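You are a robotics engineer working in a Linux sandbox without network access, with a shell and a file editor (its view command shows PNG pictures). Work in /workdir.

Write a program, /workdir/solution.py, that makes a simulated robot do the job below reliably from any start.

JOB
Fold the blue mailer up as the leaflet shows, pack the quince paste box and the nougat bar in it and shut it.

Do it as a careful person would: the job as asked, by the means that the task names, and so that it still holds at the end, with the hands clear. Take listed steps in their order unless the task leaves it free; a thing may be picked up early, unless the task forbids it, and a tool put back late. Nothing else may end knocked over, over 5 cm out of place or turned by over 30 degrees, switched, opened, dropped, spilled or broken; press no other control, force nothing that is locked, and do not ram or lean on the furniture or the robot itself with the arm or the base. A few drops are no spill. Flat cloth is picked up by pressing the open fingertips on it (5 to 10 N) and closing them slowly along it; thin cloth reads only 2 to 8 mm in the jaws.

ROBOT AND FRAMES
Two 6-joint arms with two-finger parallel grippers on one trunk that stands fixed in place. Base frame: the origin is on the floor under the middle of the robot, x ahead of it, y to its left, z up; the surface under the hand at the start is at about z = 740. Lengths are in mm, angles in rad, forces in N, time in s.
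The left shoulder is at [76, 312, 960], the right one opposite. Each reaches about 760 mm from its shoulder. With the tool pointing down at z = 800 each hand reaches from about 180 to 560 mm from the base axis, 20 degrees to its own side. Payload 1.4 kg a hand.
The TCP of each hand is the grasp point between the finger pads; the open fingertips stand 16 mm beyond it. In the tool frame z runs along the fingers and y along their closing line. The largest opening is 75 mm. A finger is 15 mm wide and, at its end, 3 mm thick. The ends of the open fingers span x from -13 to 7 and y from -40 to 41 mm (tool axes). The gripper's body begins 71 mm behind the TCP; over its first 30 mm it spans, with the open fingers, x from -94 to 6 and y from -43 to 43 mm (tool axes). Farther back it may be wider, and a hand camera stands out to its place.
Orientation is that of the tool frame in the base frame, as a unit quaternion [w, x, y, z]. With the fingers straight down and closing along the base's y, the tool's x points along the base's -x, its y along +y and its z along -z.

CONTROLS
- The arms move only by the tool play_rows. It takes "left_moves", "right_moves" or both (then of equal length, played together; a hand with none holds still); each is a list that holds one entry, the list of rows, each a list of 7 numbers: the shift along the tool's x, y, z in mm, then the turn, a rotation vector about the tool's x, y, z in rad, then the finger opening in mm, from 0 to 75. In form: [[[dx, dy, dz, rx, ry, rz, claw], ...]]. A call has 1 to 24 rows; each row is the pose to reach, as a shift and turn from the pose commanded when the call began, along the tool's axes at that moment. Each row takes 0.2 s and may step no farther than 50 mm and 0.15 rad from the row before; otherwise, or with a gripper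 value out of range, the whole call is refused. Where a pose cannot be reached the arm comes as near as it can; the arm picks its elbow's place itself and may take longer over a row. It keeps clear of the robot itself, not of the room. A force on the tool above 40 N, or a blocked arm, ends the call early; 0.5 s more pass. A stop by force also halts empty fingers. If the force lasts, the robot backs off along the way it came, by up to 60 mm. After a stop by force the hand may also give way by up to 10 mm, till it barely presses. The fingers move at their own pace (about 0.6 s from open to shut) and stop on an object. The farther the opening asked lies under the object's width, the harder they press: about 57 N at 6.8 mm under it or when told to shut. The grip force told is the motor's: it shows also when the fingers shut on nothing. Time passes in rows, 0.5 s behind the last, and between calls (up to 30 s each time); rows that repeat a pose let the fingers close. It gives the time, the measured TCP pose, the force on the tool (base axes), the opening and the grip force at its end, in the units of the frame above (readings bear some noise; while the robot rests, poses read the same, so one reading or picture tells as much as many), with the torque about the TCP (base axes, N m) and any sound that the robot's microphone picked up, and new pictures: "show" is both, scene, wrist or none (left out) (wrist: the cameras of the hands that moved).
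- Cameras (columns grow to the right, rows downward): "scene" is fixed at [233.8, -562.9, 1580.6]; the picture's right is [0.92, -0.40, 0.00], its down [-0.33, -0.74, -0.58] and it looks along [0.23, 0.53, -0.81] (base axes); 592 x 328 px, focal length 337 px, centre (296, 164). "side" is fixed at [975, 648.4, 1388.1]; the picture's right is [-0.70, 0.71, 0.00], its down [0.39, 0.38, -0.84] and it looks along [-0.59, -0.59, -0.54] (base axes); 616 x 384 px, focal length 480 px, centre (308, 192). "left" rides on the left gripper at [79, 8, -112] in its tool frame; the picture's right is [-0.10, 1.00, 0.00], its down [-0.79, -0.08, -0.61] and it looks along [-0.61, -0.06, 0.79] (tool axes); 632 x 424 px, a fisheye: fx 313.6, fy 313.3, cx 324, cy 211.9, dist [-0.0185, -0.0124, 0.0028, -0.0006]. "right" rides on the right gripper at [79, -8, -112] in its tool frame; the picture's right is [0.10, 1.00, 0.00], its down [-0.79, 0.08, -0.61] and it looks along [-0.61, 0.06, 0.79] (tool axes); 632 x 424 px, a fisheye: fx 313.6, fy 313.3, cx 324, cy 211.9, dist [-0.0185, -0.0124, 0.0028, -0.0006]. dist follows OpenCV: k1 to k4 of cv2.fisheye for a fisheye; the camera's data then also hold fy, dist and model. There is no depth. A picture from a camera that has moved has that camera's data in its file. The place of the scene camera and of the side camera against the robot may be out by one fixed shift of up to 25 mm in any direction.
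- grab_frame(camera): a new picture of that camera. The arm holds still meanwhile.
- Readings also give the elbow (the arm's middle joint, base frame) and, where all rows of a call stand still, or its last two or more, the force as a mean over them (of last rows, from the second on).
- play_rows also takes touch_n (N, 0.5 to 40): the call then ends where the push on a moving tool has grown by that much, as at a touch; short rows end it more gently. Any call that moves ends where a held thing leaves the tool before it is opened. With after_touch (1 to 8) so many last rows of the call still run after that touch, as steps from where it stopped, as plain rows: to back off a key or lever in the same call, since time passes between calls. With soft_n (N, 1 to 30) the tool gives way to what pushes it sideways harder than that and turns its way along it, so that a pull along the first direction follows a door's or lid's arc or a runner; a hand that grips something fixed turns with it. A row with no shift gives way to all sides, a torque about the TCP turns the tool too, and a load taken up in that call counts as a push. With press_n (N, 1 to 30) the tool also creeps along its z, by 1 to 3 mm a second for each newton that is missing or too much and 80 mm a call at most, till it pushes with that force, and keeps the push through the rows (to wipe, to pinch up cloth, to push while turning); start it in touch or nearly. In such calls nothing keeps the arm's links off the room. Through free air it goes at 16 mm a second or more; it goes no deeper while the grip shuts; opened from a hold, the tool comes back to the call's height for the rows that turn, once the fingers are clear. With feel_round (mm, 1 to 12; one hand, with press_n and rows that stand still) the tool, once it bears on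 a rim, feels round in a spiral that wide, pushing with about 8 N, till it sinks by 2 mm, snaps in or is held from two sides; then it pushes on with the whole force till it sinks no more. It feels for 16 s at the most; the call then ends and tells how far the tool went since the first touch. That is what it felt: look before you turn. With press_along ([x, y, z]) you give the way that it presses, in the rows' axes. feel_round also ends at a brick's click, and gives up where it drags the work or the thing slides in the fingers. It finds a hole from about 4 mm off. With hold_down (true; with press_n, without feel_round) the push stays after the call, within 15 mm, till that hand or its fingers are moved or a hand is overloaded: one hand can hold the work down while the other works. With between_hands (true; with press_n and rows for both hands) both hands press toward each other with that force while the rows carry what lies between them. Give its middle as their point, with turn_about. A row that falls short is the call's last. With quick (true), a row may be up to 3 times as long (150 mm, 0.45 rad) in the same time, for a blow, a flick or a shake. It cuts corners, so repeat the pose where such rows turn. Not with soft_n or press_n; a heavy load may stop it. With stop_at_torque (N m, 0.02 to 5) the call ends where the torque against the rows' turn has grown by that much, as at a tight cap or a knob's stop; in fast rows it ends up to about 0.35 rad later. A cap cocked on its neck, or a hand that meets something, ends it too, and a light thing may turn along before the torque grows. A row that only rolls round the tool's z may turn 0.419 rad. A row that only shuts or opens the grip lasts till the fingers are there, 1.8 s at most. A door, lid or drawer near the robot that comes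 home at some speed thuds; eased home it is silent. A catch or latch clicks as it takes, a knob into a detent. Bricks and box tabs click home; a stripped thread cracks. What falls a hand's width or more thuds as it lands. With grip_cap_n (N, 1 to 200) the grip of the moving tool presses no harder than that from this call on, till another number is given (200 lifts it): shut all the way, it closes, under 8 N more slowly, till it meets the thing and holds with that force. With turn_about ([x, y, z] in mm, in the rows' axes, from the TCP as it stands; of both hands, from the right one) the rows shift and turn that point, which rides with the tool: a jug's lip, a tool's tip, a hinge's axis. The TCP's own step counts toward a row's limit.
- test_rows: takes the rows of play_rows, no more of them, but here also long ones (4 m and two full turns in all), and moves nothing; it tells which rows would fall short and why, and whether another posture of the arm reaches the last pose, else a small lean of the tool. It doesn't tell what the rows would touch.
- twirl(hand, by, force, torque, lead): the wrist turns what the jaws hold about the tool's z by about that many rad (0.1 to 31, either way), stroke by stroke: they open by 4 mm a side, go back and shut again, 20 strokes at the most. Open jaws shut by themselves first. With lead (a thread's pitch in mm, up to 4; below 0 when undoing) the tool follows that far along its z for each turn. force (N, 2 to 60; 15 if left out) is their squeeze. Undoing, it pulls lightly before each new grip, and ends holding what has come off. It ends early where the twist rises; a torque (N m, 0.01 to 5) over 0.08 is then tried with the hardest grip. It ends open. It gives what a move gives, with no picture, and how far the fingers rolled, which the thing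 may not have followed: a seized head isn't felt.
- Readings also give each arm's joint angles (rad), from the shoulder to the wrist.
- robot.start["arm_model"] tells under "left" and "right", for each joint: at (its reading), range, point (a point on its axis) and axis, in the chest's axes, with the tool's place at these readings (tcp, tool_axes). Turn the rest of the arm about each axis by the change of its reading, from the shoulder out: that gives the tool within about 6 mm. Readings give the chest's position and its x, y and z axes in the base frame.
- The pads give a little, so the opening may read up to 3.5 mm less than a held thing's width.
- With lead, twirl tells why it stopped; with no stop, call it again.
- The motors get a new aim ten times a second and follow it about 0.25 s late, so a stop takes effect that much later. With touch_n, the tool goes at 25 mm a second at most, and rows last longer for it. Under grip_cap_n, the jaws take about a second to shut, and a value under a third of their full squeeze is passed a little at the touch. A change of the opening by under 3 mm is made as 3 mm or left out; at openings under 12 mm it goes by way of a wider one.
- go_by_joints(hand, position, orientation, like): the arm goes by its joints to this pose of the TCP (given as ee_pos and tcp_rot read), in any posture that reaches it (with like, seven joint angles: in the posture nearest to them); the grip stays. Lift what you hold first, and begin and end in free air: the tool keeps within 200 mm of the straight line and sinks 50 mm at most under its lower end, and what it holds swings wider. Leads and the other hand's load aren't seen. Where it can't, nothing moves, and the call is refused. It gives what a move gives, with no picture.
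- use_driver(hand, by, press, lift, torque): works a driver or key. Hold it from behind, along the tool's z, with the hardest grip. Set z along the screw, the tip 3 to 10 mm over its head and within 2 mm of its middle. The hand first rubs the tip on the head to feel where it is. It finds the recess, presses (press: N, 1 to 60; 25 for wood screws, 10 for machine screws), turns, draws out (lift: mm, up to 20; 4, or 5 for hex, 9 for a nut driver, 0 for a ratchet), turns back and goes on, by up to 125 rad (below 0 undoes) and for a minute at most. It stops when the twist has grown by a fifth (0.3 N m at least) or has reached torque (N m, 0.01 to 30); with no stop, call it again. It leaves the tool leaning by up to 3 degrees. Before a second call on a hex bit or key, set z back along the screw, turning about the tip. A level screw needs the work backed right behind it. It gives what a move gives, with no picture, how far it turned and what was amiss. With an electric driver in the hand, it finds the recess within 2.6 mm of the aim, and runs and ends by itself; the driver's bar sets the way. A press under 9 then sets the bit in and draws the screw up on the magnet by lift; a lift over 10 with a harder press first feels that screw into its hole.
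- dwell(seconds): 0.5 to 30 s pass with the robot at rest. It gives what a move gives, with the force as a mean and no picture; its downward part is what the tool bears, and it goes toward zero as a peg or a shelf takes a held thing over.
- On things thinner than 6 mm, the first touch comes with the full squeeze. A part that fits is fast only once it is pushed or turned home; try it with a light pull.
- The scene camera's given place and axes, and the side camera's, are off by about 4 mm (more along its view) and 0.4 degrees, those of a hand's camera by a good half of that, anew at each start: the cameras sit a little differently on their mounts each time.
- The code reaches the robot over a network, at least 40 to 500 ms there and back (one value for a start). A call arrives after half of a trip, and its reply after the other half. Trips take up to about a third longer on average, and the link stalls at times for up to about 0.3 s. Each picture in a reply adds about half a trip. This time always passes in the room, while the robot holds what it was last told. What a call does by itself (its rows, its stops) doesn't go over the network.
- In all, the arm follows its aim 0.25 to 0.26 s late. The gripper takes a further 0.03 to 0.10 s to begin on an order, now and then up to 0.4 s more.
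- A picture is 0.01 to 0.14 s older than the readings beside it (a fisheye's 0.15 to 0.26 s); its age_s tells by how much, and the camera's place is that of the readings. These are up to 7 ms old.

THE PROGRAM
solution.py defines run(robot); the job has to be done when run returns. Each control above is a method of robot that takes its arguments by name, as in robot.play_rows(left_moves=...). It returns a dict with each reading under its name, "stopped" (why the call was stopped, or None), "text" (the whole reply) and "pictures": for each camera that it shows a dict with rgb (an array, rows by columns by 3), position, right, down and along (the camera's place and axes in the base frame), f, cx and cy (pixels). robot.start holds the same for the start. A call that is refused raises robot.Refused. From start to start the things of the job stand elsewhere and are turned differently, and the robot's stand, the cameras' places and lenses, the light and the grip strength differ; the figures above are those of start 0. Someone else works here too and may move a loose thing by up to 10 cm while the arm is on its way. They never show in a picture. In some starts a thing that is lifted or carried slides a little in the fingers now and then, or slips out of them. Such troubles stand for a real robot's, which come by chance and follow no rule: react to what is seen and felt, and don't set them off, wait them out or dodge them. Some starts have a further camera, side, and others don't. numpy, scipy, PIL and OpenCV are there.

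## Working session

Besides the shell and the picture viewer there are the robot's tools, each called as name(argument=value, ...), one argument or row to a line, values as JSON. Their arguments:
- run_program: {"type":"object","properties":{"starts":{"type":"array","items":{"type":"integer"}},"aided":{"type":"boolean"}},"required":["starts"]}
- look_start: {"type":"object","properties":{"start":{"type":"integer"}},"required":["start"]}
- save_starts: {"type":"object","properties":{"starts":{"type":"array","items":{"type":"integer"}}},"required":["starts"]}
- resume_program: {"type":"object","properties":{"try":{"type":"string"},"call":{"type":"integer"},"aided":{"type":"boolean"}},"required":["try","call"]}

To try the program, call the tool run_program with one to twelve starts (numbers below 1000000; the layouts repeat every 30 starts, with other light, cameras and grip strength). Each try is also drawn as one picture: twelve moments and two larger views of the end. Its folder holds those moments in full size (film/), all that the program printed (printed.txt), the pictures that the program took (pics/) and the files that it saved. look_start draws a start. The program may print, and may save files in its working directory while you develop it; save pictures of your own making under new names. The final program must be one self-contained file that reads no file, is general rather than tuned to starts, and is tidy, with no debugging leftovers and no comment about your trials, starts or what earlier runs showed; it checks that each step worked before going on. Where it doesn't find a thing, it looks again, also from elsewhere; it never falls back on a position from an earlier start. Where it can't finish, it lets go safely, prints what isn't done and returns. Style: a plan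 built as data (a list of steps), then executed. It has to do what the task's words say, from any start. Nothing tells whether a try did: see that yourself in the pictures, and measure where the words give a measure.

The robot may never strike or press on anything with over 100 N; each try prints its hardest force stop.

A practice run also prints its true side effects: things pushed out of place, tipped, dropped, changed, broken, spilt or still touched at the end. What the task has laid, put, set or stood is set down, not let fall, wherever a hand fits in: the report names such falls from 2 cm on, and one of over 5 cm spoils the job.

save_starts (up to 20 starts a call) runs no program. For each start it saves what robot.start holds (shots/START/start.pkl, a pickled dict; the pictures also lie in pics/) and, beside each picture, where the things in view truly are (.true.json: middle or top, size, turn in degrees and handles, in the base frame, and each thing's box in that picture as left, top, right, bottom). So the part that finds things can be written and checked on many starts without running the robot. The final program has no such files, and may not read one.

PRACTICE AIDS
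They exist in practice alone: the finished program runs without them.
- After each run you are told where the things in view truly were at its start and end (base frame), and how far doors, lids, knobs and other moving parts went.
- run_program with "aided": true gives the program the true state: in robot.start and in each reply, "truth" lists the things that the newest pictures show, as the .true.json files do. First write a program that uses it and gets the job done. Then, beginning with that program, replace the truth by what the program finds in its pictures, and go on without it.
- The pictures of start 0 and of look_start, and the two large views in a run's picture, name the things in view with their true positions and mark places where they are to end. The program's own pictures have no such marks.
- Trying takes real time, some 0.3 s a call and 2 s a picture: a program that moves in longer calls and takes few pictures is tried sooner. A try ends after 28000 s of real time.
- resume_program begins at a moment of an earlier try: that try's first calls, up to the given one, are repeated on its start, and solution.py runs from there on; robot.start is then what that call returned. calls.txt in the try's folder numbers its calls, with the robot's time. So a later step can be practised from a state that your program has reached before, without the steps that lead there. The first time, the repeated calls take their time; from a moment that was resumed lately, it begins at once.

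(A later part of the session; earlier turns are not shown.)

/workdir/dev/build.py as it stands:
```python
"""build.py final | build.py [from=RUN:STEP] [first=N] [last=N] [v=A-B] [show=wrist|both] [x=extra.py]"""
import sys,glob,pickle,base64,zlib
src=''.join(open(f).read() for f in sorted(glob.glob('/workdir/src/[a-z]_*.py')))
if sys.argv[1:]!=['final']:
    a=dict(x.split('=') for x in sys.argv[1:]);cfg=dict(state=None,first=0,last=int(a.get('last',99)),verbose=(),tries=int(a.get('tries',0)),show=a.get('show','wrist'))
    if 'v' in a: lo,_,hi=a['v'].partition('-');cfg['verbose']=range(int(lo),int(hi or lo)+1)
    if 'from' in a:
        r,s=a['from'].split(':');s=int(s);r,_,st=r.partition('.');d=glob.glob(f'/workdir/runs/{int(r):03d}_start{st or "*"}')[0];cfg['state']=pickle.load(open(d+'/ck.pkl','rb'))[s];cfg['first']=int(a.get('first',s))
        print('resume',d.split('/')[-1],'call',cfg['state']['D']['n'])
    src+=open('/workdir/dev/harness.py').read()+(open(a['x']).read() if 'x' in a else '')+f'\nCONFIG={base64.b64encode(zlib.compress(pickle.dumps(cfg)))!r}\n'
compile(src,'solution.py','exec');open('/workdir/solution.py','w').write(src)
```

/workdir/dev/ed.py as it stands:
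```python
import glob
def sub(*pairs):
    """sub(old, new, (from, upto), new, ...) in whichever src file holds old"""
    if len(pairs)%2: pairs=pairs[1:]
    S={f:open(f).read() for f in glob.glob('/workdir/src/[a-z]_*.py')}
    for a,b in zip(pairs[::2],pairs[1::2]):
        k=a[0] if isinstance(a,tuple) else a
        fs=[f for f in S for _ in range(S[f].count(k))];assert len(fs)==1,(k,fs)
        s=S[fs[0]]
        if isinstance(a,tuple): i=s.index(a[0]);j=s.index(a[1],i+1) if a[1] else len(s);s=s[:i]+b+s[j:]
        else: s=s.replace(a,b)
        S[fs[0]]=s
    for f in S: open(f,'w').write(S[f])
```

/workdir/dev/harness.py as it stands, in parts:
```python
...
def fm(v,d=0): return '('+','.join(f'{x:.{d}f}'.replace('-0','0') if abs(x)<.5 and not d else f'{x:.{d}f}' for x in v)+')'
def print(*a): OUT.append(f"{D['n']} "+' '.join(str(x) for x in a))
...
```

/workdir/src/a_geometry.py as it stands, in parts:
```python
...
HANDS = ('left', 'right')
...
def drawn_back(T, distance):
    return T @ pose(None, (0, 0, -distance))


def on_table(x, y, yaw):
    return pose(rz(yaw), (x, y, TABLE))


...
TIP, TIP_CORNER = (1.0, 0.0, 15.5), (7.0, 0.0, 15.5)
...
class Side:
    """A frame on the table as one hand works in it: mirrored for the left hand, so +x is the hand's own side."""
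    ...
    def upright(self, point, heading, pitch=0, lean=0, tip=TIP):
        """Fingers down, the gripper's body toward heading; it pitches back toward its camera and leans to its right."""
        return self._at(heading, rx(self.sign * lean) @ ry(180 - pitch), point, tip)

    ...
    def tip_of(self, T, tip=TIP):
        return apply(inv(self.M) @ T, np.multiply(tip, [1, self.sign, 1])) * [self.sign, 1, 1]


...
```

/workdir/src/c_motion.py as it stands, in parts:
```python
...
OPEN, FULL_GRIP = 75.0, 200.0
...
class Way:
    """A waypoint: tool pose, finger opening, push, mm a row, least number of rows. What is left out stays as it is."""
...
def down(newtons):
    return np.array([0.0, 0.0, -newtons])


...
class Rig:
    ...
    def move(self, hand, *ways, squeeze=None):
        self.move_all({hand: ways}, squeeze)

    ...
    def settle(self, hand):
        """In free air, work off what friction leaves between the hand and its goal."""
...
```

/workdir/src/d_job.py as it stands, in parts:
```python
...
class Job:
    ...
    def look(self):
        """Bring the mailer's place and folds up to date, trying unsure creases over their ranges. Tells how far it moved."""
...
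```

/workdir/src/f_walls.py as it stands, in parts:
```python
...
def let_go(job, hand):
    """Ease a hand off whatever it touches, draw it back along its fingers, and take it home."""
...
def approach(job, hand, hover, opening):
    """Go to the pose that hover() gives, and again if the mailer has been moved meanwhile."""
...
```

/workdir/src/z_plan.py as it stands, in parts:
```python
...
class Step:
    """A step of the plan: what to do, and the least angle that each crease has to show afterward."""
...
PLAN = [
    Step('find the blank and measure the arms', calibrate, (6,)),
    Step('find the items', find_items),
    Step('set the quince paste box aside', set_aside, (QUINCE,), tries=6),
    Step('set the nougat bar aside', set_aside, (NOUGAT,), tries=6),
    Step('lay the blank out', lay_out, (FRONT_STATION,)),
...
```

```bash
cd /workdir/dev; cp -r ../src ../src_062; cat > x1.py <<'E'

def pry_try(job, N=20, cap=14, cy=-18, lean0=-1.8, pitch=28, y=-88.3, x=-45, pic=False):
    hand, rig = 'right', job.rig
    arm=job.arms[hand]
    def astride(z):
        return job.side(hand).upright((x, y, z), 180, pitch, lean0, TIP_CORNER)
    approach(job, hand, lambda: drawn_back(astride(12), 45), OPEN)
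    job.unsure = {'front': (0, 60)}
    rig.move(hand, astride(26), Way(astride(7), pace=4), Way(rows=2), squeeze=FULL_GRIP)
    rig.settle(hand)
    arm.contact = (7, cy, 15.5)
    def tell():
        s=Side('right',on_table(*D['M']));p=[s.tip_of(arm.T,(7,k*arm.opening/2,15.5)) for k in(-1,1)];e=[e for e in LOG if 'right_opening' in e][-1]
        print(f"o{arm.opening:.1f} g{e['right_finger_force']:.0f} F{D['ang']['front']:.1f} ({p[0][1]:.1f},{p[0][2]:.1f}|{p[1][1]:.1f},{p[1][2]:.1f})",fm(np.array(e.get('right_mean force',e['right_contact_force']))@job.mailer.M[:3,:3]))
    print('TRY',N,cap,cy,lean0,pitch,y,x)
    D['verbose']='wrist' if pic else False
    rig.move(hand, Way(astride(1.5), pace=2), Way(push=down(N), rows=4), Way());tell()
    rig.move(hand, Way(opening=0, rows=7), squeeze=cap);tell()
    side, heel = job.side(hand), (7, -arm.opening / 2, 15.5)
    pivot = side.tip_of(arm.T, heel)
    for part in np.split(np.linspace(2, 26, 18), 6 if pic else 3):
        if arm.opening > 50:
            rig.move(hand, *(side.upright(pivot, 180, pitch, lean, heel) for lean in part));tell()
    D['verbose']=False
    ok=arm.opening>50
    rig.move(hand, Way(opening=OPEN, rows=3))
    let_go(job, hand)
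    job.look()
    return ok
def pry_exp(job):
    for kw in VARIANTS:
        if pry_try(job,**kw): break
PLAN[6]=Step('x',pry_exp)
E
cp x1.py x.py; echo "VARIANTS=[dict(pic=True),dict(cy=0),dict(lean0=-3,cy=-10,pic=True),dict(N=26,cap=19)]" >> x.py; python3 build.py from=62.76:6 last=6 x=x.py
```

```text
resume 062_start76 call 221
```

resume_program(
  try="062_start76",
  call=221,
  aided=true,
)

```text
start 76: the program ran to its end; ended at 563 s after 85 calls; force stops 0; side effects: none; picture: runs/063_start76/film.png
truly, at the start (base frame, mm): blue mailer middle [424.0, -21.0, 741.0], turned 125.0 degrees; quince paste box middle [489.0, 293.0, 749.0], turned -2.0 degrees; blue mailer inside top [420.0, -24.0, 743.0], turned 125.0 degrees; nougat bar middle [443.0, -344.0, 748.0], turned -128.0 degrees; blue mailer left lid wing middle [339.0, -215.0, 741.0], turned to 0.0 degrees (shut 90.0, open 0.0); blue mailer left back ear middle [420.0, -172.0, 741.0], turned to 0.0 degrees (shut 90.0, open 0.0); blue mailer lid middle [277.0, -124.0, 741.0], turned to -0.0 degrees (shut 90.0, open 0.0); blue mailer back wall middle [349.0, -73.0, 741.0], turned to -0.0 degrees (shut 90.0, open 0.0); blue mailer tuck flap middle [207.0, -173.0, 741.0], turned to -0.0 degrees (shut 90.0, open 0.0); blue mailer left outer wall middle [498.0, -128.0, 741.0], turned to -0.0 degrees (shut 90.0, open 0.0); blue mailer left wall top middle [518.0, -157.0, 741.0], turned to 0.0 degrees (shut 90.0, open 0.0); blue mailer left inner wall middle [538.0, -185.0, 741.0], turned to 0.0 degrees (shut 90.0, open 0.0); blue mailer right lid wing middle [213.0, -34.0, 741.0], turned to 0.0 degrees (shut 90.0, open 0.0); blue mailer right back ear middle [281.0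, 27.0, 741.0], turned to 0.0 degrees (shut 90.0, open 0.0); blue mailer left front ear middle [566.0, -70.0, 741.0], turned to -0.0 degrees (shut 90.0, open 0.0); blue mailer front wall middle [498.0, 30.0, 741.0], turned to 0.0 degrees (shut 90.0, open 0.0)
truly, at the end (base frame, mm): blue mailer middle [379.0, -46.0, 742.0], turned -135.0 degrees; quince paste box middle [382.0, 443.0, 749.0], turned 1.0 degrees; blue mailer inside top [382.0, -49.0, 743.0], turned -135.0 degrees; nougat bar middle [386.0, -441.0, 748.0], turned -119.0 degrees; blue mailer right back ear middle [357.0, -195.0, 742.0], turned to 0.1 degrees (shut 90.0, open 0.0); blue mailer right lid wing middle [429.0, -252.0, 742.0], turned to 0.1 degrees (shut 90.0, open 0.0); blue mailer right wall top middle [263.0, -163.0, 742.0], turned to 0.0 degrees (shut 90.0, open 0.0); blue mailer right inner wall middle [239.0, -188.0, 742.0], turned to 0.0 degrees (shut 90.0, open 0.0); blue mailer right outer wall middle [287.0, -139.0, 742.0], turned to 0.1 degrees (shut 90.0, open 0.0); blue mailer left front ear middle [401.0, 102.0, 744.0], turned to 0.1 degrees (shut 90.0, open 0.0); blue mailer back wall middle [443.0, -110.0, 742.0], turned to -0.0 degrees (shut 90.0, open 0.0); blue mailer lid middle [506.0, -173.0, 742.0], turned to -0.0 degrees (shut 90.0, open 0.0); blue mailer tuck flap middle [567.0, -233.0, 742.0], turned to 0.0 degrees (shut 90.0, open 0.0); blue mailer right front ear middle [230.0, -70.0, 744.0], turned to 0.1 degrees (shut 90.0, open 0.0); blue mailer left inner wall middle [519.0, 95.0, 742.0], turned to -0.0 degrees (shut 90.0, open 0.0); blue mailer front wall middle [315.0, 17.0, 744.0], turned to 5.4 degrees (shut 90.0, open 0.0)
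truly, parts that move: blue mailer left lid wing turns from 90 (shut) to 0 (open) degrees: 0 at the start, 0 to 0.1 on the way, 0.1 at the end; blue mailer left back ear turns from 90 (shut) to 0 (open) degrees: 0 at the start, 0 to 0 on the way, 0 at the end; blue mailer lid turns from 90 (shut) to 0 (open) degrees: -0 at the start, -0 to -0 on the way, -0 at the end; blue mailer back wall turns from 90 (shut) to 0 (open) degrees: -0 at the start, -0 to -0 on the way, -0 at the end; blue mailer tuck flap turns from 90 (shut) to 0 (open) degrees: -0 at the start, -0 to -0 on the way, 0 at the end; blue mailer left outer wall turns from 90 (shut) to 0 (open) degrees: -0 at the start, -0 to 0.1 on the way, 0 at the end; blue mailer left wall top turns from 90 (shut) to 0 (open) degrees: 0 at the start, 0 to 0 on the way, -0 at the end; blue mailer left inner wall turns from 90 (shut) to 0 (open) degrees: 0 at the start, 0 to 0 on the way, -0 at the end
```

```bash
cd /workdir/dev; grep -v '^[0-9]* r(' ../runs/063_start76/out.txt
```

```text
228 TRY 20 14 -18 -1.8 28 -88.3 -45
229 o74.9 g0 F0.0 (-50.9,4.8|-125.8,2.7) (1,1,24)
230 o70.2 g10 F0.0 (-50.3,5.2|-120.4,3.0) (2,-1,24)
231 o69.8 g9 F5.8 (-50.3,6.3|-120.0,10.6) (-2,-2,17)
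232 o69.8 g9 F9.8 (-50.4,6.2|-119.7,15.0) (-3,-1,17)
233 o55.4 g0 F0.0 (-57.9,7.0|-111.9,19.2) (-1,0,14)
234 o9.4 g0 F0.0 (-64.1,7.4|-73.2,9.9) (-1,4,19)
250 TRY 20 14 0 -1.8 28 -88.3 -45
251 o74.5 g0 F0.0 (-53.5,4.6|-128.0,2.4) (3,1,24)
252 o65.9 g9 F0.0 (-55.5,4.9|-121.4,2.7) (2,-1,24)
253 o64.7 g10 F8.8 (-56.4,7.0|-120.7,14.9) (-1,-3,17)
254 o48.4 g0 F0.2 (-57.6,7.1|-104.4,19.6) (1,-1,21)
270 TRY 20 14 -10 -3 28 -88.3 -45
271 o74.9 g0 F0.2 (-54.9,5.2|-129.7,2.9) (2,2,22)
272 o61.6 g10 F0.1 (-62.4,5.4|-123.9,3.1) (2,-1,22)
273 o61.2 g10 F4.2 (-60.2,6.4|-121.3,8.9) (-3,-1,17)
274 o61.2 g10 F8.4 (-60.5,7.3|-121.2,14.5) (-2,-2,16)
275 o61.2 g8 F12.6 (-60.4,6.8|-120.5,18.3) (-1,-2,18)
276 o43.7 g0 F0.0 (-63.9,6.4|-106.0,18.1) (-1,1,19)
292 TRY 26 19 -18 -1.8 28 -88.3 -45
293 o74.9 g0 F0.0 (-52.1,0.7|-126.9,-1.4) (1,0,27)
294 o66.7 g15 F0.0 (-55.0,1.4|-121.7,-0.8) (1,-1,26)
295 o61.6 g11 F9.5 (-59.0,6.4|-120.0,14.6) (-1,-2,21)
296 o59.3 g16 F17.2 (-61.2,2.4|-118.2,18.8) (1,-2,25)
297 o59.3 g16 F25.9 (-62.6,2.8|-116.2,28.1) (2,-1,26)
306 [6] pry_exp  F5 
306 END
306 t=563 real=183
```

```bash
cd /workdir/dev; cat > p3.py <<'E'
from ed import sub
sub('''    job.arms[hand].contact = (7, -18, 15.5)
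    rig.move(hand, Way(astride(1.5), pace=2), Way(push=down(20), rows=4), Way())''',
'''    job.arms[hand].contact = (7, -18, 15.5)
    newtons, squeeze = PRY_FORCES[job.attempt % len(PRY_FORCES)] if flat else PRY_FORCES[0]
    rig.move(hand, Way(astride(1.5), pace=2), Way(push=down(newtons), rows=4), Way())''',
'''    for part in np.split(np.linspace(2, 26 if flat else 56, 18), 3):
        if job.arms[hand].opening > 50:
            rig.move(hand, *(side.upright(pivot, 180, 28, lean, heel) for lean in part))
''','''    for index, part in enumerate(np.split(np.linspace(2, 28 if flat else 56, 18), (3, 8, 13))):
        if job.arms[hand].opening > 50:
            rig.move(hand, *(side.upright(pivot, 180, 28, lean, heel) for lean in part), squeeze=squeeze if index else None)
''',
'''BACK_STATION = (372, 55, -122)
''','''BACK_STATION = (372, 55, -122)

# The press on the base and the grip on the wall's edge, try by try.
PRY_FORCES = ((24, 17), (27, 20), (30, 24))
''',
'self.holds, self.loads = dict.fromkeys(HANDS), {}','self.holds, self.loads = dict.fromkeys(HANDS), {}\n        self.attempt = 0',
'''    for attempt in range(step.tries):
''','''    for job.attempt in range(step.tries):
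''','min(2 * attempt, 4)','min(2 * job.attempt, 4)')
E
python3 p3.py; python3 build.py from=62.76:6 last=7 v=6 show=none
```

```text
resume 062_start76 call 221
```

resume_program(
  try="062_start76",
  call=221,
  aided=true,
)

```text
start 76: the program ran to its end; ended at 594 s after 93 calls; force stops 0; side effects: none; picture: runs/064_start76/film.png
truly, at the start (base frame, mm): blue mailer middle [424.0, -21.0, 741.0], turned 125.0 degrees; quince paste box middle [489.0, 293.0, 749.0], turned -2.0 degrees; blue mailer inside top [420.0, -24.0, 743.0], turned 125.0 degrees; nougat bar middle [443.0, -344.0, 748.0], turned -128.0 degrees; blue mailer left lid wing middle [339.0, -215.0, 741.0], turned to 0.0 degrees (shut 90.0, open 0.0); blue mailer left back ear middle [420.0, -172.0, 741.0], turned to 0.0 degrees (shut 90.0, open 0.0); blue mailer lid middle [277.0, -124.0, 741.0], turned to -0.0 degrees (shut 90.0, open 0.0); blue mailer back wall middle [349.0, -73.0, 741.0], turned to -0.0 degrees (shut 90.0, open 0.0); blue mailer tuck flap middle [207.0, -173.0, 741.0], turned to -0.0 degrees (shut 90.0, open 0.0); blue mailer left outer wall middle [498.0, -128.0, 741.0], turned to -0.0 degrees (shut 90.0, open 0.0); blue mailer left wall top middle [518.0, -157.0, 741.0], turned to 0.0 degrees (shut 90.0, open 0.0); blue mailer left inner wall middle [538.0, -185.0, 741.0], turned to 0.0 degrees (shut 90.0, open 0.0); blue mailer right lid wing middle [213.0, -34.0, 741.0], turned to 0.0 degrees (shut 90.0, open 0.0); blue mailer right back ear middle [281.0, 27.0, 741.0], turned to 0.0 degrees (shut 90.0, open 0.0); blue mailer left front ear middle [566.0, -70.0, 741.0], turned to -0.0 degrees (shut 90.0, open 0.0); blue mailer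 front wall middle [498.0, 30.0, 741.0], turned to 0.0 degrees (shut 90.0, open 0.0)
truly, at the end (base frame, mm): blue mailer middle [376.0, -47.0, 742.0], turned -133.0 degrees; quince paste box middle [382.0, 443.0, 749.0], turned 1.0 degrees; blue mailer inside top [379.0, -50.0, 743.0], turned -133.0 degrees; nougat bar middle [386.0, -441.0, 748.0], turned -119.0 degrees; blue mailer right back ear middle [359.0, -197.0, 742.0], turned to 0.1 degrees (shut 90.0, open 0.0); blue mailer right lid wing middle [433.0, -251.0, 742.0], turned to 0.1 degrees (shut 90.0, open 0.0); blue mailer right inner wall middle [240.0, -193.0, 742.0], turned to 0.0 degrees (shut 90.0, open 0.0); blue mailer right wall top middle [264.0, -168.0, 742.0], turned to 0.1 degrees (shut 90.0, open 0.0); blue mailer right outer wall middle [288.0, -142.0, 742.0], turned to -0.0 degrees (shut 90.0, open 0.0); blue mailer left front ear middle [411.0, 86.0, 772.0], turned to -13.4 degrees (shut 90.0, open 0.0); blue mailer right front ear middle [246.0, -90.0, 772.0], turned to -13.4 degrees (shut 90.0, open 0.0); blue mailer back wall middle [443.0, -109.0, 742.0], turned to -0.0 degrees (shut 90.0, open 0.0); blue mailer lid middle [507.0, -170.0, 742.0], turned to 0.0 degrees (shut 90.0, open 0.0); blue mailer tuck flap middle [570.0, -228.0, 742.0], turned to 0.0 degrees (shut 90.0, open 0.0); blue mailer front wall middle [333.0, -6.0, 773.0], turned to 88.6 degrees (shut 90.0, open 0.0); blue mailer left inner wall middle [512.0, 98.0, 743.0], turned to 0.0 degrees (shut 90.0, open 0.0)
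truly, parts that move: blue mailer left lid wing turns from 90 (shut) to 0 (open) degrees: 0 at the start, 0 to 1 on the way, 1 at the end; blue mailer left back ear turns from 90 (shut) to 0 (open) degrees: 0 at the start, 0 to 1.1 on the way, 1.1 at the end; blue mailer lid turns from 90 (shut) to 0 (open) degrees: -0 at the start, -0 to 0.1 on the way, 0 at the end; blue mailer back wall turns from 90 (shut) to 0 (open) degrees: -0 at the start, -0.5 to 5.1 on the way, -0 at the end; blue mailer tuck flap turns from 90 (shut) to 0 (open) degrees: -0 at the start, -0 to -0 on the way, 0 at the end; blue mailer left outer wall turns from 90 (shut) to 0 (open) degrees: -0 at the start, -0 to 1.2 on the way, 0.6 at the end; blue mailer left wall top turns from 90 (shut) to 0 (open) degrees: 0 at the start, 0 to 0 on the way, 0 at the end; blue mailer left inner wall turns from 90 (shut) to 0 (open) degrees: 0 at the start, 0 to 0 on the way, 0 at the end
```

```bash
cd /workdir/dev; cut -c1-100 ../runs/064_start76/out.txt
```

```text
224 r(-27,-91,50) e(3,-2,-4) F(2,0,0) o75 | (387,-55,-136) 
231 r(-52,-87,5) e(0,1,0) F(0,0,26) o75 |  
232 r(-51,-85,4) e(1,2,-1) F(1,0,26) o70 |  
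233 r(-53,-85,12) e(-2,0,4) F(-2,-3,21) o69 |  F7
234 r(-53,-88,16) e(-2,-4,4) F(-2,-4,17) o62 |  F14
235 r(-54,-77,15) e(-3,5,-2) F(0,0,22) o31 |  F1
237 r(-52,-95,24) e(1,-20,7) F(0,-3,24) o74 | (382,-50,-135) 
255 r(-48,-90,2) e(4,-2,-2) F(1,0,28) o75 |  
256 r(-48,-87,3) e(3,-1,-2) F(2,0,29) o71 |  
257 r(-51,-86,11) e(-3,1,4) F(-1,-2,23) o70 |  F7
258 r(-51,-88,15) e(-3,-2,4) F(-1,-3,23) o65 |  F16
259 r(-49,-89,15) e(0,-5,-1) F(3,-2,29) o59 |  F23
260 r(-48,-88,19) e(0,-6,-1) F(2,-2,28) o59 |  F31
262 r(-48,-95,23) e(0,-13,3) F(2,-2,28) o73 |  F10
278 r(-48,-91,2) e(3,-3,-2) F(2,1,26) o74 |  
279 r(-49,-87,2) e(3,-1,-2) F(1,0,26) o67 | (380,-48,-135) 
280 r(-52,-87,13) e(-3,-1,5) F(0,-2,21) o66 |  F20
281 r(-50,-88,18) e(-1,-5,1) F(2,-2,26) o58 |  F36
282 r(-51,-83,29) e(-2,-6,5) F(2,0,27) o58 |  F52
283 r(-52,-75,38) e(-3,-5,8) F(2,1,26) o58 |  F69
285 r(-50,-80,44) e(-2,-10,14) F(1,-1,26) o72 |  F38
293 [6] pry_front   
314 [7] fold_front  rfe-13 F89 lfe-13 
314 END
314 t=594 real=234
```

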